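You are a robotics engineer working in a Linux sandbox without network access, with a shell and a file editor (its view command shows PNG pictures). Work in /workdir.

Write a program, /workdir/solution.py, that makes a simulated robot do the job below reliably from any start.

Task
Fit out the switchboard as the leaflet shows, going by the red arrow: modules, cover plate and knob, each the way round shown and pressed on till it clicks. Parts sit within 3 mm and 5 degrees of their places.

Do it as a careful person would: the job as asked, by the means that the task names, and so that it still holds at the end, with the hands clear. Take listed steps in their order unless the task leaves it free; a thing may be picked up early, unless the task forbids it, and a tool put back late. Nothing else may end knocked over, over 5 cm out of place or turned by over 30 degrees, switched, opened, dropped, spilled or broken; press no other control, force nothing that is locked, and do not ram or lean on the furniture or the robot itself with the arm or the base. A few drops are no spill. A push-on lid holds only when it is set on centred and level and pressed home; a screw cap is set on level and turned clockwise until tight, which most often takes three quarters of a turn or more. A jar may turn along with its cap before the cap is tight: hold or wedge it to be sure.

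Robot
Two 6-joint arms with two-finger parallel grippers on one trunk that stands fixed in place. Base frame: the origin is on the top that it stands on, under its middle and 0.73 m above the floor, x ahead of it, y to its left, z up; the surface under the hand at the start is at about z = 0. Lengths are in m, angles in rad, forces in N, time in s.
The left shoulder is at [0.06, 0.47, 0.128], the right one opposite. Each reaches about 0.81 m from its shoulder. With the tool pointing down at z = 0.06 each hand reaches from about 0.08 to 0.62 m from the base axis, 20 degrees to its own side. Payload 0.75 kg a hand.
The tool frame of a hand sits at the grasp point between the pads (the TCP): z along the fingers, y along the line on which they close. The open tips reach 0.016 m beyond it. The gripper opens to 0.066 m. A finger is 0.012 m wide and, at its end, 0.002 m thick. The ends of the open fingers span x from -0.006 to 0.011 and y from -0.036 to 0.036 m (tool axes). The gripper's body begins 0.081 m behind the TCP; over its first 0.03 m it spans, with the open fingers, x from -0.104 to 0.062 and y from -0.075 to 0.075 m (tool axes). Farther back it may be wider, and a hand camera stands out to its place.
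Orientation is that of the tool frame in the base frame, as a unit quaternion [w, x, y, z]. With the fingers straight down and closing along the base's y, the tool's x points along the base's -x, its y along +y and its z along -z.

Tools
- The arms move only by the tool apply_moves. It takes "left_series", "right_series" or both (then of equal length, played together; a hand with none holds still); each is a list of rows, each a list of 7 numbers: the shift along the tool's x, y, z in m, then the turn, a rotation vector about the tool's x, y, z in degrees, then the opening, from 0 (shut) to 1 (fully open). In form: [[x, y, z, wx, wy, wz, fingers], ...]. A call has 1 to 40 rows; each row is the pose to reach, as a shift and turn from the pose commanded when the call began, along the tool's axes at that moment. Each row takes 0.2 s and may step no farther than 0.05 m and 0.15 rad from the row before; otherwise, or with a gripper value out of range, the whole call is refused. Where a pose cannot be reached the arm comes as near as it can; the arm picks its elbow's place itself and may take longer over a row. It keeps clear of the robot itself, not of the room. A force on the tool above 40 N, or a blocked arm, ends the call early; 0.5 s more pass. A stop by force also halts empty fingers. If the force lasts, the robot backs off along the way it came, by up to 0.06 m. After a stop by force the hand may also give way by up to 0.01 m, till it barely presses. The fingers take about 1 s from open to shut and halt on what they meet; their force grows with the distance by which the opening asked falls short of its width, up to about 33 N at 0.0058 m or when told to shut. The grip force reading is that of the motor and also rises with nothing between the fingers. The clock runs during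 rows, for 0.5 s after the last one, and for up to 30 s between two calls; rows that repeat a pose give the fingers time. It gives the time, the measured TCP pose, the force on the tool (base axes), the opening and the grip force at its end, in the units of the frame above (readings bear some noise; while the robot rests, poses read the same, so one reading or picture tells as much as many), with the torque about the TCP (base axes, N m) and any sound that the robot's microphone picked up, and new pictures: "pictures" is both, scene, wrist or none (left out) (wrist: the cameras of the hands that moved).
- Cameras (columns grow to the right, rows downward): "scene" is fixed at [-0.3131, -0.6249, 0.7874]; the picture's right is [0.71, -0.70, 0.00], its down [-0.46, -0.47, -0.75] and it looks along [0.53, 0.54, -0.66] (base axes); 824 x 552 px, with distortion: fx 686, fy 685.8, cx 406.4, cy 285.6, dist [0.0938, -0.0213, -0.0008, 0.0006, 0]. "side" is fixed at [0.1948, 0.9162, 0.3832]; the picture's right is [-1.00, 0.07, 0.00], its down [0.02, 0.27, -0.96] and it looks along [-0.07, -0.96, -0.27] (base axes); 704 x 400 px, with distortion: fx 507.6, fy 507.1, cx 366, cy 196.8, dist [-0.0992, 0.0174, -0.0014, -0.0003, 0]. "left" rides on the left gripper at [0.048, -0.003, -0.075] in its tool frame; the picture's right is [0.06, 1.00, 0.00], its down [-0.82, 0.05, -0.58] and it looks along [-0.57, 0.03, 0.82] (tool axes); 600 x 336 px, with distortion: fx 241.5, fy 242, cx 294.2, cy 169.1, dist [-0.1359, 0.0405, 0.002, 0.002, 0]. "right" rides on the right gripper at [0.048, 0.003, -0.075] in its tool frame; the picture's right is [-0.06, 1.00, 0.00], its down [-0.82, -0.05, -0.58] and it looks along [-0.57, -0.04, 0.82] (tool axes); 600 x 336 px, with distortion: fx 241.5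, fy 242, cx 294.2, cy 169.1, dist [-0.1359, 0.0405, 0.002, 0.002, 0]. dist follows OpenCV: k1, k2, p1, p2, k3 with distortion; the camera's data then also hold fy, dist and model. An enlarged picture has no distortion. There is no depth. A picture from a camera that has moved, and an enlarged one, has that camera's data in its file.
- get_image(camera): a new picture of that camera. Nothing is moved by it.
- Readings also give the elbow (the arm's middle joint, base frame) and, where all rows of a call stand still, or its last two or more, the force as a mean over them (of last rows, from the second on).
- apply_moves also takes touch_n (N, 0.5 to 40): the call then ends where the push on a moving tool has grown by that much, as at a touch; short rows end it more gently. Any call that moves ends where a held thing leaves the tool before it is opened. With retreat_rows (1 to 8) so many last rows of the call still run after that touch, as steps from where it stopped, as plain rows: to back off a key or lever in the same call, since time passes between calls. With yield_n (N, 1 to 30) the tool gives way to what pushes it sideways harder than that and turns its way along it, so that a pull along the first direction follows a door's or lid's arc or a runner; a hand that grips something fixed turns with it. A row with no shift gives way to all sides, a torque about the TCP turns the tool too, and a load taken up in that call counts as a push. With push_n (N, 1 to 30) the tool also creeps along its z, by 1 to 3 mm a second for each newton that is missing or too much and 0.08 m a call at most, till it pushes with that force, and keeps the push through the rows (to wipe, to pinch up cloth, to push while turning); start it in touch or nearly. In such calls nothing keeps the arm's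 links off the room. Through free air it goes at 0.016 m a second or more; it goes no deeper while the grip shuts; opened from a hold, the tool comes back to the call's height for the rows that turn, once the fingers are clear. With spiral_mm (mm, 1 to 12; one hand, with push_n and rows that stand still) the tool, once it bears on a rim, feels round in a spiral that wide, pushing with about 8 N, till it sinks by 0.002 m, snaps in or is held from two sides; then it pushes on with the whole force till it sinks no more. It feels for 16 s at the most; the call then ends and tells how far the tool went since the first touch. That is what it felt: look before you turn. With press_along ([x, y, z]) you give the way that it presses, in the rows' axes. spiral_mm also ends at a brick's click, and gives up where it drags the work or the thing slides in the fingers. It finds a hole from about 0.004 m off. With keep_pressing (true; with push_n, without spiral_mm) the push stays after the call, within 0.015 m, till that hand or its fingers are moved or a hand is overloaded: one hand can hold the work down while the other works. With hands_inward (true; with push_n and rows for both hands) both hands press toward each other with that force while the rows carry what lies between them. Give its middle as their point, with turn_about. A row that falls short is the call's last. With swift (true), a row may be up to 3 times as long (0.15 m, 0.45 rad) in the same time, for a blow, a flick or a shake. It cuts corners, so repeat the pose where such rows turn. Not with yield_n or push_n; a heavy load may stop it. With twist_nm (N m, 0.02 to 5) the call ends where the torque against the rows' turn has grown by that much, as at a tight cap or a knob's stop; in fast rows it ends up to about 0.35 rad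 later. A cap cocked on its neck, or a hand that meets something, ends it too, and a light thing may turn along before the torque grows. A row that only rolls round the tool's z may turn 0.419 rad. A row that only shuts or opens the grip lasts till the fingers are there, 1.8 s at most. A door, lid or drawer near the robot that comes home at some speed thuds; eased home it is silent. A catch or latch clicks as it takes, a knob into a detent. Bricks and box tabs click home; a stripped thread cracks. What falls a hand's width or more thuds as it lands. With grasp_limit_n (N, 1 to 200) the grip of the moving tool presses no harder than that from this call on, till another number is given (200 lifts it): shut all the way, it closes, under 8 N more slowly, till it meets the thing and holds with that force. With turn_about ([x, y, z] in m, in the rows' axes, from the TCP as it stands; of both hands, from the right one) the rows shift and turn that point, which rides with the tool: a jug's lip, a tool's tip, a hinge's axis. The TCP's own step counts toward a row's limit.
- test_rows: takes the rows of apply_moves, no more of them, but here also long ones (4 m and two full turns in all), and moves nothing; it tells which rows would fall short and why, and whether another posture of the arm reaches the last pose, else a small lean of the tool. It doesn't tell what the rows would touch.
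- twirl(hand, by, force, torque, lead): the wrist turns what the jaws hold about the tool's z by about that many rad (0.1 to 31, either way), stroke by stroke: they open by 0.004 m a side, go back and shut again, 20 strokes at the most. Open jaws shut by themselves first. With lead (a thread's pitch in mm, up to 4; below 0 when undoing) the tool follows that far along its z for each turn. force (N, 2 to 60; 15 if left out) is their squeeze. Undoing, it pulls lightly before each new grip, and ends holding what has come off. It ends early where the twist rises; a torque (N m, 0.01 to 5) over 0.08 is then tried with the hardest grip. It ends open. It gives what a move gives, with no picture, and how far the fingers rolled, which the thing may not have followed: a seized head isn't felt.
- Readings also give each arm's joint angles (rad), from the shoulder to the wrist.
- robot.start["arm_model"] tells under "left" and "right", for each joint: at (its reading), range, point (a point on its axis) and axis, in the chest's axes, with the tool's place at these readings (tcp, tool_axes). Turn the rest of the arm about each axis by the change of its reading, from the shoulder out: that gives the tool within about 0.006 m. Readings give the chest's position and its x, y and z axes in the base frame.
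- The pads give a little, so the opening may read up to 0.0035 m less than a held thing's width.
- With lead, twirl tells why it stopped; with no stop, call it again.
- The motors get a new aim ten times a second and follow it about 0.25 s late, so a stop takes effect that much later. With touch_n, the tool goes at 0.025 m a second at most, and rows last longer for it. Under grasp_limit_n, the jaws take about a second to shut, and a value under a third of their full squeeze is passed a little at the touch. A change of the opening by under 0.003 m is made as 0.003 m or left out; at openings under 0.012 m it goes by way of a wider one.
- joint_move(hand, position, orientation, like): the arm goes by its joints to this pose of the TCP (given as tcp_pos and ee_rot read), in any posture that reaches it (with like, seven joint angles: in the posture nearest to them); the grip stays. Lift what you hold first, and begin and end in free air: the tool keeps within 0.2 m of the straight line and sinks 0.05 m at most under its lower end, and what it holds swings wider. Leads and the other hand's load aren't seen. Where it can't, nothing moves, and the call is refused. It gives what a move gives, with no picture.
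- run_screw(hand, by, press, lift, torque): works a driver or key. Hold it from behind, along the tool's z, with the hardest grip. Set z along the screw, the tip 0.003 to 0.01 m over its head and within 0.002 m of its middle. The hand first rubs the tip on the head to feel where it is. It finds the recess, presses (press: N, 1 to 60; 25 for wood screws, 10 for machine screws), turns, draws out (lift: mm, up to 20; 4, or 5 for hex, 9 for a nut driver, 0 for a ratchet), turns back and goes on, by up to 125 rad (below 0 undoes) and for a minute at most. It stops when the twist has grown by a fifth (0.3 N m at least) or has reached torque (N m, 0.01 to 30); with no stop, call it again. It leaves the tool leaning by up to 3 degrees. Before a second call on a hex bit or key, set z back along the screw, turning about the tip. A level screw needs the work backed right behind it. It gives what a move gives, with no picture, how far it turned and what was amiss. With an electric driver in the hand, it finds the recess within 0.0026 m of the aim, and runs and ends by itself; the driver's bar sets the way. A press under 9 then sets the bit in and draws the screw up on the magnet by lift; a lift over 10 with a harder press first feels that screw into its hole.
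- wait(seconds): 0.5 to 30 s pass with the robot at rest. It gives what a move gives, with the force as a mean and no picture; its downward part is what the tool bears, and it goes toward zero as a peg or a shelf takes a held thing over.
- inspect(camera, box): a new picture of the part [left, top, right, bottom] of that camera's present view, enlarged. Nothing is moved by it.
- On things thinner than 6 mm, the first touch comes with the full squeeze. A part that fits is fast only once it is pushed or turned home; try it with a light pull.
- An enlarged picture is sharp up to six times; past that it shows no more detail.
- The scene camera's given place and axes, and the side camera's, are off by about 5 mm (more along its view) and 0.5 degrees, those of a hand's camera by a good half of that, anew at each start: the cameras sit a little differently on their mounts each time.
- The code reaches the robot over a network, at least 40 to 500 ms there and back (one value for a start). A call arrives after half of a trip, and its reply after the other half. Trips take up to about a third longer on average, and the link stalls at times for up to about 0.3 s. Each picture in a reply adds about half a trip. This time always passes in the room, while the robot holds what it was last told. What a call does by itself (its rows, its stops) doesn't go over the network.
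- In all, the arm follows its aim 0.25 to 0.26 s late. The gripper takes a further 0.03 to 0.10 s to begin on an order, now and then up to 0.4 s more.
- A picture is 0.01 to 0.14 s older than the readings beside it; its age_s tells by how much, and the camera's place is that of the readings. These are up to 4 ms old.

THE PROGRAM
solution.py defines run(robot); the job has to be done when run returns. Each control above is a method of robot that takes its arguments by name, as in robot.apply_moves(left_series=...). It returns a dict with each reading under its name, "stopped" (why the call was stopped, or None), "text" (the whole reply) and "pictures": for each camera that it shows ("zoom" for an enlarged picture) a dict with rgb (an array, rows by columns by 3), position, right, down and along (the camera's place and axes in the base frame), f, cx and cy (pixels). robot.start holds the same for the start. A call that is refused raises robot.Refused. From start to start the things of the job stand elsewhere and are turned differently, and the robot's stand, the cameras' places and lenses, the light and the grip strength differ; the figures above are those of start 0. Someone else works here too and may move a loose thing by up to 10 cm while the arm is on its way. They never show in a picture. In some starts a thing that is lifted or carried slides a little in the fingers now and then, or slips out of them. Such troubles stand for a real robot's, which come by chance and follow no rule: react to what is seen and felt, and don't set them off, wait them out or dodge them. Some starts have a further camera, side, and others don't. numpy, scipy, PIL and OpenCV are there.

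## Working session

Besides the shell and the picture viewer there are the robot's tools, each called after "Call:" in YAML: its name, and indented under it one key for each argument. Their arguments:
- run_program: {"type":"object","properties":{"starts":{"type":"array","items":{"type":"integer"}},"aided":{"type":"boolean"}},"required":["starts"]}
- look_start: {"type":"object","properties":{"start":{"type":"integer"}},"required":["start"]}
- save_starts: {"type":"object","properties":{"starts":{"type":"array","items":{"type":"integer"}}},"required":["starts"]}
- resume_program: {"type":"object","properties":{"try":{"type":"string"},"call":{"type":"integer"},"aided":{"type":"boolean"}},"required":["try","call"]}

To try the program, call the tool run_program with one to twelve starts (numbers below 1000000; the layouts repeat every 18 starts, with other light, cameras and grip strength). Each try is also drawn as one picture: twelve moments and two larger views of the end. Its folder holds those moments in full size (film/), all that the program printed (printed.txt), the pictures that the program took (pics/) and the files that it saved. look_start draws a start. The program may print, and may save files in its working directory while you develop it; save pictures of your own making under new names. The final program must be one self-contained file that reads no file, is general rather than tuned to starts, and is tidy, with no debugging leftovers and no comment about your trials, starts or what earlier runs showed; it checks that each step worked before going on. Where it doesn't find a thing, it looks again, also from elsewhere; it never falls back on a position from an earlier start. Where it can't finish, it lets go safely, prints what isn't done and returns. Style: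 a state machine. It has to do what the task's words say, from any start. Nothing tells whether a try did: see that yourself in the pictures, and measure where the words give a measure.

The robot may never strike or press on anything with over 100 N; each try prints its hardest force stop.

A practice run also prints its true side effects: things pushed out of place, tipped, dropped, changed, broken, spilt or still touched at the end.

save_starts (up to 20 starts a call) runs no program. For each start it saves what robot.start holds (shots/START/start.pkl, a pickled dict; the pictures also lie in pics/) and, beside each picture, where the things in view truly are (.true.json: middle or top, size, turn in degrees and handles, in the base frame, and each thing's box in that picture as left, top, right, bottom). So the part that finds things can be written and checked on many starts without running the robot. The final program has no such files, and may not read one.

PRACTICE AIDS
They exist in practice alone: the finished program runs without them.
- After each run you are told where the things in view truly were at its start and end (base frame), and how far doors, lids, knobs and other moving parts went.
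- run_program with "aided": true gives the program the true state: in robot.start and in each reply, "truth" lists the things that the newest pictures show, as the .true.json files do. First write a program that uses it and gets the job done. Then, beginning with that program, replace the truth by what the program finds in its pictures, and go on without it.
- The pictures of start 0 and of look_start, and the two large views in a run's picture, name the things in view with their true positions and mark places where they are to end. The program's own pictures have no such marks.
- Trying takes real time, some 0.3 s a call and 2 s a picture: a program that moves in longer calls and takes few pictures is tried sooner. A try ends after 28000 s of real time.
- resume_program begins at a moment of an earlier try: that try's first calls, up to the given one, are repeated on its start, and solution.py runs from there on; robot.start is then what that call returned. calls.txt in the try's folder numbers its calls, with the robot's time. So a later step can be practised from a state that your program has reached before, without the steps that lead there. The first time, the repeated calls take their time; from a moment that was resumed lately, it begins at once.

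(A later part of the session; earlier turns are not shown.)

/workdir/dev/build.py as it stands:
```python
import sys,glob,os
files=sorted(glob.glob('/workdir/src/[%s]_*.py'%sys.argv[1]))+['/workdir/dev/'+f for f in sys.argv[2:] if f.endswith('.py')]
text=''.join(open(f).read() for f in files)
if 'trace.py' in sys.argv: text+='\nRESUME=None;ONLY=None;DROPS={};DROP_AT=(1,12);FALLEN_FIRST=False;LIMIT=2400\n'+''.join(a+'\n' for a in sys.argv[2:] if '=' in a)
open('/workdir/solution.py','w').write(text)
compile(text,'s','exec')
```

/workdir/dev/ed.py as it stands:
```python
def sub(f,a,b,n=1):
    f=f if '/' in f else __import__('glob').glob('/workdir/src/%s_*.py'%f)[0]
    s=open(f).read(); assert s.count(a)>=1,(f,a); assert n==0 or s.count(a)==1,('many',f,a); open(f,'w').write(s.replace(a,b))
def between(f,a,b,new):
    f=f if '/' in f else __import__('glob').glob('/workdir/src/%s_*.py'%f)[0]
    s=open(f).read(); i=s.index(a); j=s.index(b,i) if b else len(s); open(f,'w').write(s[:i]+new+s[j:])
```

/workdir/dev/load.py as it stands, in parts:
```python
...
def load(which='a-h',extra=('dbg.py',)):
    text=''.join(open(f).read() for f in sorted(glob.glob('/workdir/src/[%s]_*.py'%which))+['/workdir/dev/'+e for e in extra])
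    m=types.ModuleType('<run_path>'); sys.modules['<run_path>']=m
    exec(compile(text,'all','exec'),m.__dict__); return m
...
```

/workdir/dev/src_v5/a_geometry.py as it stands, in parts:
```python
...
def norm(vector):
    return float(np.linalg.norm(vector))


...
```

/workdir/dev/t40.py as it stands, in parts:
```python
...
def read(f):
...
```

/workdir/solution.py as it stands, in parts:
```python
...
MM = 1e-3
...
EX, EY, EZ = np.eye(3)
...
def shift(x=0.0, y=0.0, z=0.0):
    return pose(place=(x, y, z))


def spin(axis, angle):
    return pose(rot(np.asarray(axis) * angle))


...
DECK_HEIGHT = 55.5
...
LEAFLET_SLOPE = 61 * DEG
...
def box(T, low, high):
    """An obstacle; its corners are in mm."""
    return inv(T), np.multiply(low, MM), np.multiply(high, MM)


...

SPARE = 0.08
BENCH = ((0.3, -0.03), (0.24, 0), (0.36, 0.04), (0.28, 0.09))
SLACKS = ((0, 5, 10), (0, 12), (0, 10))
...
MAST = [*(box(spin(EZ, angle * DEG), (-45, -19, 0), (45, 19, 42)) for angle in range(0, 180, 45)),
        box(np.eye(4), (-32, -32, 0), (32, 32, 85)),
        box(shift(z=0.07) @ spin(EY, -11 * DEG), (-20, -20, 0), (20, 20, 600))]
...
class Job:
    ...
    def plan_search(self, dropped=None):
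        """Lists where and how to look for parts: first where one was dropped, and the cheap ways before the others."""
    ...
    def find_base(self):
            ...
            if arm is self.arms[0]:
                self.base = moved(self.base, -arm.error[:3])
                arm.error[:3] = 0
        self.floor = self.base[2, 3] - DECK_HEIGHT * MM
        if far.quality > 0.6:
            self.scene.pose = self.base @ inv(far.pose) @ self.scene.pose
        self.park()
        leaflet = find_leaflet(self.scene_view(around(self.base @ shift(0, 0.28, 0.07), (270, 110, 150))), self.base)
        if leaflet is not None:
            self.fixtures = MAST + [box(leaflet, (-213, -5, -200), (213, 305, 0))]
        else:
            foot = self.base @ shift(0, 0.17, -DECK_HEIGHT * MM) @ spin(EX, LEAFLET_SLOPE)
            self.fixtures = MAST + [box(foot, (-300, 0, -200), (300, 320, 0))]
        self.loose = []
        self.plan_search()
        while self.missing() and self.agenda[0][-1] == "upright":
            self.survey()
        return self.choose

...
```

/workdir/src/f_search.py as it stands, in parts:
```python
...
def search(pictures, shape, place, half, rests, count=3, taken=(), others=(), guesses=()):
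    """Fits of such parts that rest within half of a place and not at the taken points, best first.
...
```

```bash
cd /workdir; python3 dev/build.py a-h; python3 - <<'E'
import ast,re,collections
src=open('solution.py').read(); t=ast.parse(src)
print(len(src.split('\n')),'lines; long:',[i+1 for i,l in enumerate(src.split('\n')) if len(l)>120])
words=collections.Counter(re.findall(r'\w+',src))
for n in ast.walk(t):
    if isinstance(n,(ast.FunctionDef,ast.ClassDef)) and words[n.name]<2: print('unused def',n.name)
    if isinstance(n,(ast.Import,ast.ImportFrom)):
        for a in n.names:
            if words[(a.asname or a.name)]<2: print('unused import',a.name)
    if isinstance(n,ast.FunctionDef):
        st={x.id for x in ast.walk(n) if isinstance(x,ast.Name) and isinstance(x.ctx,ast.Store)}|{a.arg for a in n.args.args}
        ld={x.id for x in ast.walk(n) if isinstance(x,ast.Name) and isinstance(x.ctx,ast.Load)}
        u=st-ld-{'_','self'}
        if u: print(n.name,'unused locals',u)
for n in t.body:
    if isinstance(n,ast.Assign):
        for x in ast.walk(n.targets[0]):
            if isinstance(x,ast.Name) and words[x.id]<2: print('unused const',x.id)
attrs={n.attr for n in ast.walk(t) if isinstance(n,ast.Attribute) and isinstance(n.ctx,ast.Store)}
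loads={n.attr for n in ast.walk(t) if isinstance(n,ast.Attribute) and isinstance(n.ctx,ast.Load)}
print('attrs never read',attrs-loads)
print([l for l in src.split('\n') if '#' in l and '---' not in l])
E
sed -n 60,111p src/a_geometry.py; cat src/b_shapes.py
```

```text
1961 lines; long: []
unused def __len__
clear unused locals {'others'}
unused def __getattr__
attrs never read set()
[]
    """T shifted by a vector in the frame that it is given in."""
    return pose(T[:3, :3], T[:3, 3] + by)


def nudge(T, twist):
    """T shifted and turned about its own origin, along the outer frame's axes."""
    return pose(rot(twist[3:]) @ T[:3, :3], T[:3, 3] + twist[:3])


def gap(start, end):
    """The twist for which nudge(start, twist) is end."""
    return np.r_[end[:3, 3] - start[:3, 3], rotvec(end[:3, :3] @ start[:3, :3].T)]


def norm(vector):
    return float(np.linalg.norm(vector))


def unit(vectors):
    vectors = np.asarray(vectors, float)
    return vectors / np.maximum(np.linalg.norm(vectors, axis=-1, keepdims=True), 1e-12)


def dots(a, b):
    return np.einsum("...i,...i->...", a, b)


def wrap(angle):
    return (angle + np.pi) % (2 * np.pi) - np.pi


def heading(vector):
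    return float(np.arctan2(vector[1], vector[0]))


def angle_about(axis, start, end):
    """The turn about an axis that brings one vector round to another."""
    return float(np.arctan2(np.linalg.det([axis, start, end]), start @ end - (axis @ start) * (axis @ end)))


def tilt(T):
    return float(np.arccos(np.clip(T[2, 2], -1, 1)))


def level(T):
    return pose(rot(EZ * heading(T[:3, 0])), T[:3, 3])


def plumbed(hand, angle):
    """A hand's pose turned toward pointing straight down, by that angle at the most."""
    axis = np.cross(EZ, hand[:3, 2])
    return nudge(hand, np.r_[0, 0, 0, unit(axis) * min(angle, np.pi - tilt(hand))])


# ------------------------------------------------------------------ shapes

CORNERS = ((-1, -1), (1, -1), (1, 1), (-1, 1))


class Shape:
    """What a thing looks like: points on its edges, and boxes that hide what is behind them.

    Sizes are given in mm. The axes are those of the leaflet: x to the right, y along the arrow, z up.
    An edge's sign says whether the picture gets darker (-1) or lighter (+1) outward; 0 is any change.
    slides are the shifts along x after which it can look much the same.
    """

    def __init__(self, kind, spacing):
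        self.kind, self.spacing = kind, spacing
        self.boxes = []
        self.rows = []
        self.tags = []
        self.slides = (0,)

    def add(self, point, along, out, face, sign, weight, tag, other=(0, 0, 0), radius=0.0):
        self.rows.append([*np.multiply(point, MM), *along, *out, *face, *other, radius * MM, sign, weight])
        self.tags.append(tag)

    def line(self, start, end, out, face, sign, weight=1.0, tag="", other=(0, 0, 0), radius=0.0, inset=0.8):
        start, end = np.array(start, float), np.array(end, float)
        length = norm(end - start)
        along = (end - start) / length
        inset = min(inset + radius, length / 3)
        for at in np.linspace(inset, length - inset, max(2, int(length / self.spacing) + 1)):
            self.add(start + along * at, along, out, face, sign, weight, tag, other, radius)

    def polygon(self, corners, sign, weight=1.0, tag=""):
        """A flat mark that faces up; its corners run anticlockwise."""
        corners = np.array(corners, float)
        face = unit(np.cross(corners[1] - corners[0], corners[2] - corners[1]))
        for start, end in zip(corners, np.roll(corners, -1, 0)):
            self.line(start, end, unit(np.cross(end - start, face)), face, sign, weight, tag)

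    def rectangle(self, x, y, width, length, z, sign, weight=1.0, tag=""):
        self.polygon([(x + i * width / 2, y + j * length / 2, z) for i, j in CORNERS], sign, weight, tag)

    def circle(self, x, y, radius, z, sign, weight=1.0, tag=""):
        count = max(8, int(2 * np.pi * radius / self.spacing))
        for angle in np.arange(count) * 2 * np.pi / count:
            out = np.array([np.cos(angle), np.sin(angle), 0])
            self.add(np.array([x, y, z]) + radius * out, np.cross(EZ, out), out, EZ, sign, weight, tag)

    def solid(self, low, high):
        self.boxes.append(np.array([low, high], float) * MM)

    def block(self, width, length, bottom, top, radius, sign, weight=1.0, tag="", skip_top=False):
        """A box with rounded edges, each of which counts where it is part of the outline."""
        low, high = np.array([-width / 2, -length / 2, bottom]), np.array([width / 2, length / 2, top])
        self.solid(low + 0.3 * radius, high - 0.3 * radius)
        axes = np.eye(3)
        for axis in range(3):
            a, b = [k for k in range(3) if k != axis]
            for i, j in itertools.product((-1, 1), repeat=2):
                if skip_top and b == 2 and j == 1:
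                    continue
                start = low.copy()
                start[a], start[b] = (high if i > 0 else low)[a], (high if j > 0 else low)[b]
                end = start.copy()
                end[axis] = high[axis]
                self.line(start, end, i * axes[a], j * axes[b], sign, weight, tag, i * axes[a], radius)

    def join(self, other, place, edges):
        """Takes in another shape, with its origin at a place (in m), with or without its edges."""
        if edges:
            self.rows += [[*(row[:3] + place), *row[3:]] for row in other.rows]
            self.tags = list(self.tags) + list(other.tags)
        self.boxes += [box + place for box in other.boxes]
        return self.close()

    def close(self):
        table = np.array(self.rows)
        self.point, self.along, self.out, self.face, self.other = (table[:, k:k + 3] for k in range(0, 15, 3))
        self.radius, self.sign, self.weight = table[:, 15:].T
        self.tags = np.array(self.tags)
        self.low, self.high = self.point.min(axis=0), self.point.max(axis=0)
        self.middle, self.reach = (self.low + self.high) / 2, norm(self.high - self.low) / 2
        return self

    def outline(self, eye):
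        """Which edge points face an eye (given in the shape's frame), where they lie and which way is out."""
        ray = unit(eye - self.point)
        front, side = dots(self.face, ray), dots(self.other, ray)
        cornered = self.other.any(axis=1)
        seen = np.where(cornered, front * side < 0, front > 0.15)
        across = unit(np.cross(self.along, ray))
        across *= np.sign(dots(across, np.where(cornered[:, None], self.face + self.other, self.out)))[:, None]
        point = self.point + self.radius[:, None] * (across - self.face - self.other)
        return seen, point, across


def hidden(eye, points, boxes, margin=0.0):
    """Which points have one of the boxes between them and the eye."""
    blocked = np.zeros(len(points), bool)
    ray = points - eye
    ray = np.where(np.abs(ray) < 1e-9, 1e-9, ray)
    reach = 1 - (0.7 * MM + 2 * margin) / np.linalg.norm(ray, axis=1)
    for low, high in boxes:
        a, b = (low - margin - eye) / ray, (high + margin - eye) / ray
        enter, leave = np.minimum(a, b).max(axis=1), np.maximum(a, b).min(axis=1)
        blocked |= (enter < leave) & (enter < reach) & (leave > 0)
    return blocked
```

```bash
cd /workdir; python3 - <<'E'
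import glob,re,numpy as np
for f in sorted(glob.glob('runs/0[23]*/trace.txt')):
    L=open(f).read().split('\n'); state=None; trouble=False; out=[]
    for i,l in enumerate(L):
        w=l.split()
        if len(w)>2 and w[2]=='call':
            state=w[0]
            if state=='press': trouble=False
        if l.startswith('TROUBLE'): trouble=True
        m=re.match(r'\s+search \d+ (\w+) \[(.*?)\] p(\d) n(\d+) \d+s ?(.*)',l)
        if m and state=='approach' and not trouble:
            p=np.array([float(x) for x in m.group(2).split()])
            if not m.group(5): out.append('%s none@%s'%(m.group(1),p[:2]))
            else:
                q=np.array([float(x) for x in re.search(r'\[(.*?)\]',m.group(5)).group(1).split()])
                if np.linalg.norm(q[:2]-p[:2])>25: out.append('%s %s->%s'%(m.group(1),p[:2],q[:2]))
        m=re.match(r'\s+see \d+ (\w+) q([\d.]+)',l)
        if m and state=='grasp' and not trouble and float(m.group(2))<0.5: out.append('grasp-lost %s'%m.group(1))
    if out: print(f.split('/')[1],out[:5])
E
```

```text
024_start0 ['blank none@[232. 307.]', 'knob none@[  80. -333.]', 'knob none@[  80. -334.]', 'knob none@[  80. -334.]']
024_start12 ['knob none@[ 114. -322.]']
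024_start16 ['grasp-lost switch', 'switch none@[229. 249.]', 'switch [229. 249.]->[200.4 185.1]']
024_start2 ['grasp-lost switch', 'switch none@[230. 189.]', 'switch [230. 189.]->[274.6 151.5]']
024_start5 ['grasp-lost switch', 'switch none@[229. 241.]', 'switch [229. 241.]->[208.3 182.1]', 'charger none@[150. 435.]', 'charger none@[182.  -1.]']
026_start1 ['grasp-lost switch', 'grasp-lost switch', 'blank none@[ 393. -109.]', 'blank none@[ 406. -101.]', 'blank [ 406. -101.]->[ 411.4 -150. ]']
026_start10 ['knob none@[371. -64.]', 'knob [224. -35.]->[313.5 -66.6]']
026_start14 ['grasp-lost regulator', 'grasp-lost regulator', 'grasp-lost knob', 'grasp-lost knob', 'grasp-lost knob']
026_start4 ['grasp-lost switch', 'grasp-lost switch', 'grasp-lost switch', 'grasp-lost switch']
026_start7 ['grasp-lost charger', 'charger none@[ 114. -176.]', 'charger [ 114. -176.]->[ 151.5 -200.1]']
027_start1 ['grasp-lost switch', 'switch none@[233. 189.]', 'switch [233. 189.]->[299.8 212.2]', 'blank none@[229. 379.]', 'blank [229. 379.]->[229.7 309.2]']
027_start11 ['grasp-lost switch', 'switch none@[314. 187.]', 'switch [314. 187.]->[250.3 209.5]']
027_start15 ['grasp-lost switch', 'grasp-lost switch']
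027_start17 ['grasp-lost switch', 'socket none@[146. 263.]', 'socket [146. 263.]->[219.  251.3]', 'plate none@[ 271. -243.]', 'grasp-lost plate']
027_start8 ['plate [ 259. -233.]->[ 254.3 -259. ]']
028_start11 ['switch none@[229. 249.]', 'switch [229. 249.]->[200.5 192.6]']
028_start33 ['grasp-lost switch', 'switch none@[227. 187.]', 'switch [227. 187.]->[317.7 189.4]']
028_start53 ['switch none@[ 204. -220.]', 'switch [ 204. -220.]->[ 198.4 -252.4]', 'switch none@[ 198. -250.]', 'switch none@[ 199. -240.]', 'switch none@[ 199. -254.]']
028_start66 ['grasp-lost switch', 'switch none@[316. 247.]', 'switch [316. 247.]->[225.6 214.8]', 'grasp-lost regulator', 'grasp-lost regulator']
029_start19 ['socket none@[143. 263.]', 'socket [143. 263.]->[131.2 171.4]', 'knob none@[ 154. -323.]', 'knob none@[ 149. -319.]', 'knob none@[ 150. -319.]']
029_start33 ['grasp-lost switch', 'switch none@[312. 244.]', 'switch [312. 244.]->[248.2 244.8]', 'grasp-lost switch', 'grasp-lost switch']
029_start40 ['grasp-lost switch', 'switch none@[227. 181.]', 'switch [227. 181.]->[289.  174.5]', 'grasp-lost switch', 'grasp-lost switch']
029_start82 ['grasp-lost switch', 'grasp-lost switch', 'grasp-lost switch']
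032_start105 ['grasp-lost switch', 'grasp-lost switch', 'grasp-lost switch']
032_start110 ['grasp-lost switch', 'switch none@[231. 189.]', 'switch [231. 189.]->[275.6 156.5]']
032_start120 ['regulator none@[34. 94.]', 'regulator none@[39. 89.]', 'grasp-lost regulator', 'grasp-lost regulator', 'grasp-lost regulator']
032_start123 ['switch [422. 511.]->[430.5 486.2]', 'grasp-lost regulator', 'grasp-lost regulator']
032_start128 ['grasp-lost switch', 'switch none@[343. 165.]', 'switch [343. 165.]->[309.2 245. ]', 'grasp-lost switch']
033_start134 ['regulator none@[ 189. -363.]', 'grasp-lost regulator', 'regulator none@[ 195. -356.]', 'regulator none@[497. 617.]', 'regulator none@[ 204. -159.]']
033_start136 ['grasp-lost switch', 'grasp-lost switch', 'grasp-lost switch']
033_start149 ['switch none@[ 203. -167.]', 'switch none@[ 186. -213.]', 'switch [ 186. -213.]->[ 189.2 -247.7]', 'switch none@[ 188. -247.]', 'switch [ 188. -247.]->[ 185.4 -208.6]']
033_start158 ['grasp-lost regulator', 'grasp-lost regulator', 'grasp-lost regulator', 'grasp-lost regulator', 'knob none@[ 366. -446.]']
034_start188 ['grasp-lost charger', 'charger [ 103. -189.]->[ 109.6 -217.3]', 'blank none@[ 387. -138.]']
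034_start191 ['grasp-lost indicator', 'grasp-lost indicator', 'grasp-lost socket', 'socket none@[141. 262.]', 'socket [141. 262.]->[109.2 205.7]']
034_start193 ['grasp-lost regulator', 'grasp-lost regulator', 'grasp-lost regulator', 'grasp-lost regulator']
034_start206 ['grasp-lost charger', 'charger none@[ 104. -189.]', 'charger [ 104. -189.]->[ 145.5 -242.1]']
035_start188 ['grasp-lost switch', 'switch none@[312. 238.]', 'switch [312. 238.]->[240.1 235. ]']
035_start211 ['regulator none@[143. 182.]', 'regulator [143. 182.]->[219.3 176.9]']
035_start212 ['grasp-lost regulator', 'grasp-lost regulator', 'grasp-lost regulator']
035_start213 ['grasp-lost switch', 'switch none@[312. 244.]', 'switch [312. 244.]->[243.7 241.7]', 'switch none@[422. 511.]', 'switch [422. 511.]->[436.3 473.3]']
```

```bash
cd /workdir; awk '/^approach regulator/{p=1} /^insert regulator/{p=0} p' runs/035_start212/trace.txt | cut -c1-170 | head -90
```

```text
approach regulator call 314 t 416
   plan left 0.1s seat w45/58 z[-0.15 -0.09 -0.98] x[0.8 0.5 -0.2]
   search 55 regulator [4.0 187.0 -0.0] p1 n1 0s 0.88 [4.3 189.0 28.9] y-147 t1
grasp regulator call 320 t 422
   plan left 0.8s seat w45/58 z[-0.15 -0.09 -0.98] x[0.8 0.5 -0.2]
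   settle [0.6 -0.4 0.4] [0.0 -6.0 -2.0]
   see 56 regulator q0.83 v1.00 [-0.6 -1.9 1.2] [-0.1 0.4 0.1]
   settle [-0.6 -0.0 2.5] [0.0 -1.0 3.0]
   see 57 regulator q0.79 v1.00 [0.7 -0.5 -0.0] [-0.1 -0.1 0.2]
   settle [0.1 0.7 -0.5] [0.0 -1.0 4.0]
   grip 0.0 43.7
   see 58 regulator q0.74 v0.83 [-0.3 -0.1 1.0] [0.4 -0.7 0.2]
   see 59 regulator q0.74 v0.83 [-0.3 -0.1 1.0] [0.4 -0.7 0.2]
   see 60 regulator q0.75 v0.83 [0.9 0.6 1.1] [-3.8 5.9 0.2]
   see 61 regulator q0.72 v0.83 [-1.5 -0.9 1.1] [4.6 -7.2 0.2]
   see 62 regulator q0.73 v0.83 [2.1 1.4 1.3] [-8.1 12.4 0.2]
   see 63 regulator q0.49 v0.85 [-3.3 -2.3 -4.9] [0.1 -0.2 0.4]
   see 64 regulator q0.27 v0.86 [-4.0 -0.2 -6.0] [-2.6 7.7 -0.1]
   see 65 regulator q0.45 v0.86 [-5.9 -1.2 -4.2] [5.2 -8.4 0.5]
```

```bash
cd /workdir/dev; cat > e1.py <<'E'
from ed import *
between('h','''        if leaflet is not None:
            self.fixtures''','''        self.loose = []
        self.plan_search()
        while''','''        self.fixtures = MAST + [leaflet_box(leaflet, self.base)]
''')
sub('g','''SPARE = 0.08
''','''def leaflet_box(leaflet, base):
    """What the hands keep out of: the leaflet on its prop or, if that was not seen, all the room behind the board."""
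    if leaflet is not None:
        return box(leaflet, (-213, -5, -200), (213, 305, 0))
    return box(base @ shift(0, 0.17, -DECK_HEIGHT * MM) @ spin(EX, LEAFLET_SLOPE), (-300, 0, -200), (300, 320, 0))


SPARE = 0.08
''')
E
python3 e1.py; cd ..; python3 dev/build.py a-h; awk 'length>120' solution.py; cp solution.py dev/final_v1.py
```

```text
(no output)
```

Call:
run_program:
  starts: [216,217,218,219,220,221,222,223,224,225,226,227]

```text
start 216: the program ran to its end; ended at 1217 s after 912 calls; force stops 0; side effects: none; picture: runs/036_start216/film.png
truly, at the start (base frame, m): switchboard base middle [0.184, 0.005, 0.032], turned -90.0 degrees; white switch module middle [0.368, 0.194, 0.016], turned 0.0 degrees; white switch module middle [0.314, 0.245, 0.021], turned -90.0 degrees; white switch module middle [0.229, 0.185, 0.021], turned -90.0 degrees; white switch module middle [0.229, 0.245, 0.021], turned -90.0 degrees; red indicator module middle [0.314, 0.305, 0.021], turned -90.0 degrees; grey blank module middle [0.229, 0.305, 0.019], turned -90.0 degrees; white socket module middle [0.139, 0.26, 0.019], turned -90.0 degrees; black charger module middle [0.109, -0.18, 0.019], turned -90.0 degrees; cream regulator module middle [0.139, 0.18, 0.025], turned -90.0 degrees; gold cover plate middle [0.264, -0.245, 0.021], turned -90.0 degrees; black regulator knob middle [0.082, -0.331, 0.012], turned 161.0 degrees
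truly, at the end (base frame, m): switchboard base middle [0.184, 0.005, 0.032], turned -90.0 degrees; white switch module middle [0.221, -0.006, 0.059], turned -89.0 degrees; white switch module middle [0.221, 0.016, 0.059], turned -90.0 degrees; white switch module middle [0.221, 0.062, 0.059], turned -90.0 degrees; white switch module middle [0.221, 0.039, 0.059], turned -90.0 degrees; red indicator module middle [0.147, 0.062, 0.059], turned -90.0 degrees; grey blank module middle [0.147, -0.051, 0.057], turned -90.0 degrees; white socket module middle [0.147, 0.028, 0.057], turned -89.0 degrees; black charger module middle [0.147, -0.017, 0.057], turned -90.0 degrees; cream regulator module middle [0.221, -0.04, 0.063], turned -91.0 degrees; gold cover plate middle [0.184, 0.005, 0.065], turned -90.0 degrees; black regulator knob middle [0.221, -0.04, 0.08], turned -90.0 degrees

start 217: the program ran to its end; ended at 1066 s after 865 calls; force stops 0; side effects: none; picture: runs/036_start217/film.png
truly, at the start (base frame, m): switchboard base middle [0.185, 0.004, 0.032], turned -89.0 degrees; white switch module middle [0.337, 0.11, 0.015], turned 167.0 degrees; white switch module middle [0.312, 0.246, 0.021], turned -89.0 degrees; white switch module middle [0.228, 0.184, 0.021], turned -89.0 degrees; white switch module middle [0.227, 0.244, 0.021], turned -89.0 degrees; red indicator module middle [0.311, 0.306, 0.021], turned -89.0 degrees; grey blank module middle [0.226, 0.304, 0.019], turned -89.0 degrees; white socket module middle [0.137, 0.258, 0.019], turned -89.0 degrees; black charger module middle [0.112, -0.182, 0.019], turned -89.0 degrees; cream regulator module middle [0.138, 0.178, 0.025], turned -89.0 degrees; gold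 cover plate middle [0.268, -0.245, 0.021], turned -89.0 degrees; black regulator knob middle [0.148, -0.326, 0.012], turned -7.0 degrees
truly, at the end (base frame, m): switchboard base middle [0.185, 0.004, 0.032], turned -89.0 degrees; white switch module middle [0.222, -0.007, 0.059], turned -89.0 degrees; white switch module middle [0.222, 0.015, 0.059], turned -89.0 degrees; white switch module middle [0.221, 0.061, 0.059], turned -89.0 degrees; white switch module middle [0.222, 0.038, 0.059], turned -89.0 degrees; red indicator module middle [0.147, 0.06, 0.059], turned -89.0 degrees; grey blank module middle [0.149, -0.053, 0.057], turned -89.0 degrees; white socket module middle [0.148, 0.026, 0.057], turned -89.0 degrees; black charger module middle [0.148, -0.019, 0.057], turned -89.0 degrees; cream regulator module middle [0.223, -0.041, 0.063], turned -90.0 degrees; gold cover plate middle [0.185, 0.004, 0.065], turned -89.0 degrees; black regulator knob middle [0.223, -0.041, 0.08], turned -90.0 degrees

start 218: the program ran to its end; ended at 1297 s after 858 calls; force stops 0; side effects: none; picture: runs/036_start218/film.png
truly, at the start (base frame, m): switchboard base middle [0.184, 0.005, 0.032], turned -90.0 degrees; white switch module middle [0.342, 0.161, 0.015], turned 4.0 degrees; white switch module middle [0.314, 0.245, 0.021], turned -90.0 degrees; white switch module middle [0.229, 0.185, 0.021], turned -90.0 degrees; white switch module middle [0.229, 0.245, 0.021], turned -90.0 degrees; red indicator module middle [0.314, 0.305, 0.021], turned -90.0 degrees; grey blank module middle [0.229, 0.305, 0.019], turned -90.0 degrees; white socket module middle [0.139, 0.26, 0.019], turned -90.0 degrees; black charger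 module middle [0.0, -0.181, 0.015], turned 160.0 degrees; cream regulator module middle [0.139, 0.18, 0.025], turned -90.0 degrees; gold cover plate middle [0.264, -0.245, 0.021], turned -90.0 degrees; black regulator knob middle [0.107, -0.332, 0.012], turned -21.0 degrees; switchboard leaflet middle [0.483, 0.054, 0.133], turned -91.0 degrees
truly, at the end (base frame, m): switchboard base middle [0.184, 0.005, 0.032], turned -90.0 degrees; white switch module middle [0.221, -0.006, 0.059], turned -90.0 degrees; white switch module middle [0.221, 0.016, 0.059], turned -90.0 degrees; white switch module middle [0.221, 0.061, 0.059], turned -89.0 degrees; white switch module middle [0.221, 0.039, 0.059], turned -89.0 degrees; red indicator module middle [0.147, 0.061, 0.059], turned -90.0 degrees; grey blank module middle [0.147, -0.052, 0.057], turned -90.0 degrees; white socket module middle [0.147, 0.027, 0.057], turned -90.0 degrees; black charger module middle [0.147, -0.018, 0.057], turned 91.0 degrees; cream regulator module middle [0.221, -0.04, 0.063], turned -90.0 degrees; gold cover plate middle [0.184, 0.005, 0.065], turned -90.0 degrees; black regulator knob middle [0.221, -0.04, 0.08], turned -91.0 degrees; switchboard leaflet middle [0.483, 0.054, 0.133], turned -91.0 degrees

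start 219: the program ran to its end; ended at 1042 s after 842 calls; force stops 0; side effects: none; picture: runs/036_start219/film.png
truly, at the start (base frame, m): switchboard base middle [0.184, 0.005, 0.032], turned -90.0 degrees; white switch module middle [0.314, 0.185, 0.021], turned -90.0 degrees; white switch module middle [0.314, 0.245, 0.021], turned -90.0 degrees; white switch module middle [0.229, 0.185, 0.021], turned -90.0 degrees; white switch module middle [0.229, 0.245, 0.021], turned -90.0 degrees; red indicator module middle [0.314, 0.305, 0.021], turned -90.0 degrees; grey blank module middle [0.229, 0.305, 0.019], turned -90.0 degrees; white socket module middle [0.139, 0.26, 0.019], turned -90.0 degrees; black charger module middle [0.109, -0.18, 0.019], turned -90.0 degrees; cream regulator module middle [0.139, 0.18, 0.025], turned -90.0 degrees; gold cover plate middle [0.264, -0.245, 0.021], turned -90.0 degrees; black regulator knob middle [0.109, -0.265, 0.012], turned -90.0 degrees
truly, at the end (base frame, m): switchboard base middle [0.184, 0.005, 0.032], turned -90.0 degrees; white switch module middle [0.221, 0.039, 0.059], turned -90.0 degrees; white switch module middle [0.221, -0.006, 0.059], turned -90.0 degrees; white switch module middle [0.221, 0.062, 0.059], turned -91.0 degrees; white switch module middle [0.221, 0.017, 0.059], turned -91.0 degrees; red indicator module middle [0.147, 0.062, 0.059], turned -91.0 degrees; grey blank module middle [0.147, -0.051, 0.057], turned 90.0 degrees; white socket module middle [0.147, 0.028, 0.057], turned -90.0 degrees; black charger module middle [0.147, -0.017, 0.057], turned -90.0 degrees; cream regulator module middle [0.221, -0.04, 0.063], turned -90.0 degrees; gold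 cover plate middle [0.184, 0.005, 0.065], turned -90.0 degrees; black regulator knob middle [0.221, -0.04, 0.08], turned -90.0 degrees

start 220: the program ran to its end; ended at 1208 s after 846 calls; force stops 0; side effects: none; picture: runs/036_start220/film.png
truly, at the start (base frame, m): switchboard base middle [0.184, 0.005, 0.032], turned -90.0 degrees; white switch module middle [0.348, 0.168, 0.016], turned -175.0 degrees; white switch module middle [0.314, 0.245, 0.021], turned -90.0 degrees; white switch module middle [0.229, 0.185, 0.021], turned -90.0 degrees; white switch module middle [0.229, 0.245, 0.021], turned -90.0 degrees; red indicator module middle [0.314, 0.305, 0.021], turned -90.0 degrees; grey blank module middle [0.229, 0.305, 0.019], turned -90.0 degrees; white socket module middle [0.139, 0.26, 0.019], turned -90.0 degrees; black charger module middle [0.109, -0.18, 0.019], turned -90.0 degrees; cream regulator module middle [0.139, 0.18, 0.025], turned -90.0 degrees; gold cover plate middle [0.264, -0.245, 0.021], turned -90.0 degrees; black regulator knob middle [0.081, -0.328, 0.012], turned -54.0 degrees; switchboard leaflet middle [0.481, 0.0, 0.133], turned -90.0 degrees
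truly, at the end (base frame, m): switchboard base middle [0.184, 0.005, 0.032], turned -90.0 degrees; white switch module middle [0.221, -0.006, 0.059], turned -91.0 degrees; white switch module middle [0.221, 0.016, 0.059], turned -92.0 degrees; white switch module middle [0.221, 0.062, 0.059], turned -90.0 degrees; white switch module middle [0.221, 0.039, 0.059], turned -90.0 degrees; red indicator module middle [0.147, 0.062, 0.059], turned -90.0 degrees; grey blank module middle [0.147, -0.051, 0.057], turned -90.0 degrees; white socket module middle [0.147, 0.028, 0.057], turned -90.0 degrees; black charger module middle [0.147, -0.017, 0.057], turned -90.0 degrees; cream regulator module middle [0.221, -0.04, 0.063], turned -90.0 degrees; gold cover plate middle [0.184, 0.005, 0.065], turned -90.0 degrees; black regulator knob middle [0.221, -0.04, 0.08], turned -91.0 degrees

start 221: the program ran to its end; ended at 916 s after 741 calls; force stops 0; side effects: none; picture: runs/036_start221/film.png
truly, at the start (base frame, m): switchboard base middle [0.184, 0.005, 0.032], turned -90.0 degrees; white switch module middle [0.314, 0.185, 0.021], turned -90.0 degrees; white switch module middle [0.314, 0.245, 0.021], turned -90.0 degrees; white switch module middle [0.229, 0.185, 0.021], turned -90.0 degrees; white switch module middle [0.229, 0.245, 0.021], turned -90.0 degrees; red indicator module middle [0.314, 0.305, 0.021], turned -90.0 degrees; grey blank module middle [0.229, 0.305, 0.019], turned -90.0 degrees; white socket module middle [0.139, 0.26, 0.019], turned -90.0 degrees; black charger module middle [0.109, -0.18, 0.019], turned -90.0 degrees; cream regulator module middle [0.139, 0.18, 0.025], turned -90.0 degrees; gold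 cover plate middle [0.264, -0.245, 0.021], turned -90.0 degrees; black regulator knob middle [-0.013, -0.278, 0.008], turned 137.0 degrees
truly, at the end (base frame, m): switchboard base middle [0.184, 0.005, 0.032], turned -90.0 degrees; white switch module middle [0.221, 0.039, 0.059], turned -90.0 degrees; white switch module middle [0.221, -0.006, 0.059], turned -89.0 degrees; white switch module middle [0.221, 0.062, 0.059], turned -90.0 degrees; white switch module middle [0.221, 0.017, 0.059], turned -90.0 degrees; red indicator module middle [0.147, 0.062, 0.059], turned -89.0 degrees; grey blank module middle [0.147, -0.051, 0.057], turned 90.0 degrees; white socket module middle [0.147, 0.028, 0.057], turned -90.0 degrees; black charger module middle [0.147, -0.017, 0.057], turned -89.0 degrees; cream regulator module middle [0.221, -0.04, 0.063], turned -90.0 degrees; gold cover plate middle [0.184, 0.005, 0.065], turned -90.0 degrees; black regulator knob middle [0.221, -0.04, 0.08], turned -90.0 degrees

start 222: the program ran to its end; ended at 956 s after 791 calls; force stops 0; side effects: none; picture: runs/036_start222/film.png
truly, at the start (base frame, m): switchboard base middle [0.184, 0.005, 0.032], turned -90.0 degrees; white switch module middle [0.314, 0.185, 0.021], turned -90.0 degrees; white switch module middle [0.314, 0.245, 0.021], turned -90.0 degrees; white switch module middle [0.229, 0.185, 0.021], turned -90.0 degrees; white switch module middle [0.229, 0.245, 0.021], turned -90.0 degrees; red indicator module middle [0.314, 0.305, 0.021], turned -90.0 degrees; grey blank module middle [0.229, 0.305, 0.019], turned -90.0 degrees; white socket module middle [0.139, 0.26, 0.019], turned -90.0 degrees; black charger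 module middle [0.109, -0.18, 0.019], turned -90.0 degrees; cream regulator module middle [0.139, 0.18, 0.025], turned -90.0 degrees; gold cover plate middle [0.264, -0.245, 0.021], turned -90.0 degrees; black regulator knob middle [-0.053, -0.207, 0.008], turned 56.0 degrees; switchboard leaflet middle [0.481, 0.0, 0.133], turned -90.0 degrees; green parts tray middle [0.214, 0.0, 0.008], turned -90.0 degrees
truly, at the end (base frame, m): switchboard base middle [0.184, 0.005, 0.032], turned -90.0 degrees; white switch module middle [0.221, 0.039, 0.059], turned -89.0 degrees; white switch module middle [0.221, -0.006, 0.059], turned -90.0 degrees; white switch module middle [0.221, 0.061, 0.059], turned -89.0 degrees; white switch module middle [0.221, 0.016, 0.059], turned -89.0 degrees; red indicator module middle [0.147, 0.061, 0.059], turned -90.0 degrees; grey blank module middle [0.147, -0.052, 0.057], turned 90.0 degrees; white socket module middle [0.147, 0.027, 0.057], turned -90.0 degrees; black charger module middle [0.147, -0.018, 0.057], turned -90.0 degrees; cream regulator module middle [0.221, -0.04, 0.063], turned -90.0 degrees; gold cover plate middle [0.184, 0.005, 0.065], turned -90.0 degrees; black regulator knob middle [0.221, -0.04, 0.08], turned -89.0 degrees

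start 223: the program ran to its end; ended at 1096 s after 801 calls; force stops 0; side effects: none; picture: runs/036_start223/film.png
truly, at the start (base frame, m): switchboard base middle [0.184, 0.005, 0.032], turned -90.0 degrees; white switch module middle [0.332, 0.097, 0.015], turned 140.0 degrees; white switch module middle [0.314, 0.245, 0.021], turned -90.0 degrees; white switch module middle [0.229, 0.185, 0.021], turned -90.0 degrees; white switch module middle [0.229, 0.245, 0.021], turned -90.0 degrees; red indicator module middle [0.314, 0.305, 0.021], turned -90.0 degrees; grey blank module middle [0.229, 0.305, 0.019], turned -90.0 degrees; white socket module middle [0.139, 0.26, 0.019], turned -90.0 degrees; black charger module middle [0.109, -0.18, 0.019], turned -90.0 degrees; cream regulator module middle [0.139, 0.18, 0.025], turned -90.0 degrees; gold cover plate middle [0.264, -0.245, 0.021], turned -90.0 degrees; black regulator knob middle [0.109, -0.265, 0.012], turned -90.0 degrees; switchboard leaflet middle [0.481, 0.0, 0.133], turned -90.0 degrees
truly, at the end (base frame, m): switchboard base middle [0.184, 0.005, 0.032], turned -90.0 degrees; white switch module middle [0.221, -0.006, 0.059], turned -90.0 degrees; white switch module middle [0.221, 0.016, 0.059], turned -90.0 degrees; white switch module middle [0.221, 0.061, 0.059], turned -89.0 degrees; white switch module middle [0.221, 0.039, 0.059], turned -90.0 degrees; red indicator module middle [0.147, 0.061, 0.059], turned -90.0 degrees; grey blank module middle [0.147, -0.052, 0.057], turned 91.0 degrees; white socket module middle [0.147, 0.028, 0.057], turned -90.0 degrees; black charger module middle [0.147, -0.018, 0.057], turned -90.0 degrees; cream regulator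 module middle [0.221, -0.04, 0.063], turned -90.0 degrees; gold cover plate middle [0.184, 0.005, 0.065], turned -90.0 degrees; black regulator knob middle [0.221, -0.04, 0.08], turned -90.0 degrees

start 224: the program ran to its end; ended at 1011 s after 835 calls; force stops 0; side effects: none; picture: runs/036_start224/film.png
truly, at the start (base frame, m): switchboard base middle [0.184, 0.005, 0.032], turned -90.0 degrees; white switch module middle [0.314, 0.185, 0.021], turned -90.0 degrees; white switch module middle [0.314, 0.245, 0.021], turned -90.0 degrees; white switch module middle [0.229, 0.185, 0.021], turned -90.0 degrees; white switch module middle [0.229, 0.245, 0.021], turned -90.0 degrees; red indicator module middle [0.314, 0.305, 0.021], turned -90.0 degrees; grey blank module middle [0.229, 0.305, 0.019], turned -90.0 degrees; white socket module middle [0.139, 0.26, 0.019], turned -90.0 degrees; black charger module middle [0.109, -0.18, 0.019], turned -90.0 degrees; cream regulator module middle [0.139, 0.18, 0.025], turned -90.0 degrees; gold cover plate middle [0.264, -0.245, 0.021], turned -90.0 degrees; black regulator knob middle [0.109, -0.265, 0.012], turned -90.0 degrees
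truly, at the end (base frame, m): switchboard base middle [0.184, 0.005, 0.032], turned -90.0 degrees; white switch module middle [0.221, 0.039, 0.059], turned -91.0 degrees; white switch module middle [0.221, -0.006, 0.059], turned -90.0 degrees; white switch module middle [0.221, 0.062, 0.059], turned -91.0 degrees; white switch module middle [0.221, 0.016, 0.059], turned -90.0 degrees; red indicator module middle [0.147, 0.062, 0.059], turned -89.0 degrees; grey blank module middle [0.147, -0.051, 0.057], turned -91.0 degrees; white socket module middle [0.147, 0.028, 0.057], turned -90.0 degrees; black charger module middle [0.147, -0.017, 0.057], turned -90.0 degrees; cream regulator module middle [0.221, -0.04, 0.063], turned -90.0 degrees; gold cover plate middle [0.184, 0.005, 0.065], turned -90.0 degrees; black regulator knob middle [0.221, -0.04, 0.08], turned -91.0 degrees
stopped in row 5 (right hand): the held thing left the tool; the commanded pose is now the measured one

start 225: the program ran to its end; ended at 1146 s after 828 calls; force stops 0; side effects: none; picture: runs/036_start225/film.png
truly, at the start (base frame, m): switchboard base middle [0.184, 0.005, 0.032], turned -90.0 degrees; white switch module middle [0.341, 0.196, 0.016], turned 140.0 degrees; white switch module middle [0.314, 0.245, 0.021], turned -90.0 degrees; white switch module middle [0.229, 0.185, 0.021], turned -90.0 degrees; white switch module middle [0.229, 0.245, 0.021], turned -90.0 degrees; red indicator module middle [0.314, 0.305, 0.021], turned -90.0 degrees; grey blank module middle [0.229, 0.305, 0.019], turned -90.0 degrees; white socket module middle [0.139, 0.26, 0.019], turned -90.0 degrees; black charger module middle [0.109, -0.18, 0.019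], turned -90.0 degrees; cream regulator module middle [0.139, 0.18, 0.025], turned -90.0 degrees; gold cover plate middle [0.264, -0.245, 0.021], turned -90.0 degrees; black regulator knob middle [0.008, -0.239, 0.008], turned 46.0 degrees
truly, at the end (base frame, m): switchboard base middle [0.184, 0.005, 0.032], turned -90.0 degrees; white switch module middle [0.221, -0.007, 0.059], turned -89.0 degrees; white switch module middle [0.221, 0.016, 0.059], turned -89.0 degrees; white switch module middle [0.221, 0.061, 0.059], turned -90.0 degrees; white switch module middle [0.221, 0.038, 0.059], turned -89.0 degrees; red indicator module middle [0.147, 0.061, 0.059], turned -91.0 degrees; grey blank module middle [0.147, -0.052, 0.057], turned -90.0 degrees; white socket module middle [0.147, 0.027, 0.057], turned -90.0 degrees; black charger module middle [0.147, -0.018, 0.057], turned -90.0 degrees; cream regulator module middle [0.221, -0.041, 0.063], turned -89.0 degrees; gold cover plate middle [0.184, 0.005, 0.065], turned -90.0 degrees; black regulator knob middle [0.221, -0.041, 0.08], turned -92.0 degrees

start 226: the program ran to its end; ended at 1007 s after 833 calls; force stops 0; side effects: none; picture: runs/036_start226/film.png
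truly, at the start (base frame, m): switchboard base middle [0.184, 0.005, 0.032], turned -90.0 degrees; white switch module middle [0.336, 0.162, 0.015], turned -99.0 degrees; white switch module middle [0.314, 0.245, 0.021], turned -90.0 degrees; white switch module middle [0.229, 0.185, 0.021], turned -90.0 degrees; white switch module middle [0.229, 0.245, 0.021], turned -90.0 degrees; red indicator module middle [0.314, 0.305, 0.021], turned -90.0 degrees; grey blank module middle [0.229, 0.305, 0.019], turned -90.0 degrees; white socket module middle [0.139, 0.26, 0.019], turned -90.0 degrees; black charger module middle [0.109, -0.18, 0.019], turned -90.0 degrees; cream regulator module middle [0.139, 0.18, 0.025], turned -90.0 degrees; gold cover plate middle [0.264, -0.245, 0.021], turned -90.0 degrees; black regulator knob middle [0.109, -0.265, 0.012], turned -90.0 degrees; switchboard leaflet middle [0.481, 0.0, 0.133], turned -90.0 degrees
truly, at the end (base frame, m): switchboard base middle [0.184, 0.005, 0.032], turned -90.0 degrees; white switch module middle [0.221, -0.006, 0.059], turned -92.0 degrees; white switch module middle [0.221, 0.016, 0.059], turned -92.0 degrees; white switch module middle [0.221, 0.062, 0.059], turned -91.0 degrees; white switch module middle [0.221, 0.039, 0.059], turned -91.0 degrees; red indicator module middle [0.147, 0.062, 0.059], turned -91.0 degrees; grey blank module middle [0.147, -0.051, 0.057], turned -91.0 degrees; white socket module middle [0.147, 0.028, 0.057], turned -91.0 degrees; black charger module middle [0.147, -0.017, 0.057], turned -90.0 degrees; cream regulator module middle [0.221, -0.04, 0.063], turned -90.0 degrees; gold cover plate middle [0.184, 0.005, 0.065], turned -90.0 degrees; black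 regulator knob middle [0.221, -0.04, 0.08], turned -91.0 degrees

start 227: the program ran to its end; ended at 902 s after 746 calls; force stops 0; side effects: none; picture: runs/036_start227/film.png
truly, at the start (base frame, m): switchboard base middle [0.184, 0.005, 0.032], turned -90.0 degrees; white switch module middle [0.314, 0.185, 0.021], turned -90.0 degrees; white switch module middle [0.314, 0.245, 0.021], turned -90.0 degrees; white switch module middle [0.229, 0.185, 0.021], turned -90.0 degrees; white switch module middle [0.229, 0.245, 0.021], turned -90.0 degrees; red indicator module middle [0.314, 0.305, 0.021], turned -90.0 degrees; grey blank module middle [0.229, 0.305, 0.019], turned -90.0 degrees; white socket module middle [0.139, 0.26, 0.019], turned -90.0 degrees; black charger module middle [0.109, -0.18, 0.019], turned -90.0 degrees; cream regulator module middle [0.139, 0.18, 0.025], turned -90.0 degrees; gold cover plate middle [0.264, -0.245, 0.021], turned -90.0 degrees; black regulator knob middle [-0.05, -0.236, 0.008], turned -178.0 degrees
truly, at the end (base frame, m): switchboard base middle [0.184, 0.005, 0.032], turned -90.0 degrees; white switch module middle [0.221, 0.039, 0.059], turned -89.0 degrees; white switch module middle [0.221, -0.006, 0.059], turned -90.0 degrees; white switch module middle [0.221, 0.061, 0.059], turned -89.0 degrees; white switch module middle [0.221, 0.016, 0.059], turned -90.0 degrees; red indicator module middle [0.147, 0.061, 0.059], turned -90.0 degrees; grey blank module middle [0.147, -0.052, 0.057], turned -90.0 degrees; white socket module middle [0.147, 0.027, 0.057], turned -91.0 degrees; black charger module middle [0.147, -0.018, 0.057], turned -89.0 degrees; cream regulator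 module middle [0.221, -0.04, 0.063], turned -90.0 degrees; gold cover plate middle [0.184, 0.005, 0.065], turned -90.0 degrees; black regulator knob middle [0.221, -0.04, 0.08], turned -90.0 degrees
```

```bash
cd /workdir; python3 - <<'E'
import json
for t in json.load(open('shots/3/pics/000_scene.true.json'))['things']: print({k:v for k,v in t.items() if k!='box'})
E
for s in 216 217 218 219 220 221 222 223 224 225 226 227; do echo $s $(cat runs/036_start$s/printed.txt | cut -c1-100); done
```

```text
{'name': 'switchboard base', 'centre': [0.184, 0.005, 0.032], 'size': [0.25, 0.21, 0.056], 'yaw': -90.0, 'tilt': 0, 'foot_top_z': [0.004, 0.06]}
{'name': 'white switch module', 'centre': [0.314, 0.185, 0.021], 'size': [0.022, 0.045, 0.034], 'yaw': -90.0, 'tilt': 0, 'foot_top_z': [0.004, 0.038]}
{'name': 'white switch module', 'centre': [0.314, 0.245, 0.021], 'size': [0.022, 0.045, 0.034], 'yaw': -90.0, 'tilt': 0, 'foot_top_z': [0.004, 0.038]}
{'name': 'white switch module', 'centre': [0.229, 0.185, 0.021], 'size': [0.022, 0.045, 0.034], 'yaw': -90.0, 'tilt': 0, 'foot_top_z': [0.004, 0.038]}
{'name': 'white switch module', 'centre': [0.229, 0.245, 0.021], 'size': [0.022, 0.045, 0.034], 'yaw': -90.0, 'tilt': 0, 'foot_top_z': [0.004, 0.038]}
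{'name': 'red indicator module', 'centre': [0.314, 0.305, 0.021], 'size': [0.022, 0.045, 0.033], 'yaw': -90.0, 'tilt': 0, 'foot_top_z': [0.004, 0.037]}
{'name': 'grey blank module', 'centre': [0.229, 0.305, 0.019], 'size': [0.022, 0.045, 0.03], 'yaw': -90.0, 'tilt': 0, 'foot_top_z': [0.004, 0.034]}
{'name': 'white socket module', 'centre': [0.139, 0.26, 0.019], 'size': [0.044, 0.045, 0.03], 'yaw': -90.0, 'tilt': 0, 'foot_top_z': [0.004, 0.034]}
{'name': 'black charger module', 'centre': [0.109, -0.18, 0.019], 'size': [0.044, 0.045, 0.03], 'yaw': -90.0, 'tilt': 0, 'foot_top_z': [0.004, 0.034]}
{'name': 'cream regulator module', 'centre': [0.139, 0.18, 0.025], 'size': [0.044, 0.045, 0.041], 'yaw': -90.0, 'tilt': 0, 'foot_top_z': [0.004, 0.045]}
{'name': 'gold cover plate', 'centre': [0.264, -0.245, 0.021], 'size': [0.184, 0.164, 0.01], 'yaw': -90.0, 'tilt': 0, 'foot_top_z': [0.016, 0.026]}
{'name': 'black regulator knob', 'centre': [0.109, -0.265, 0.012], 'size': [0.027, 0.027, 0.016], 'yaw': -90.0, 'tilt': 0, 'foot_top_z': [0.004, 0.02]}
216
217
218
219
220
221
222
223
224 stopped in row 5 (right hand): the held thing left the tool; the commanded pose is now the measured
225
226
227
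```

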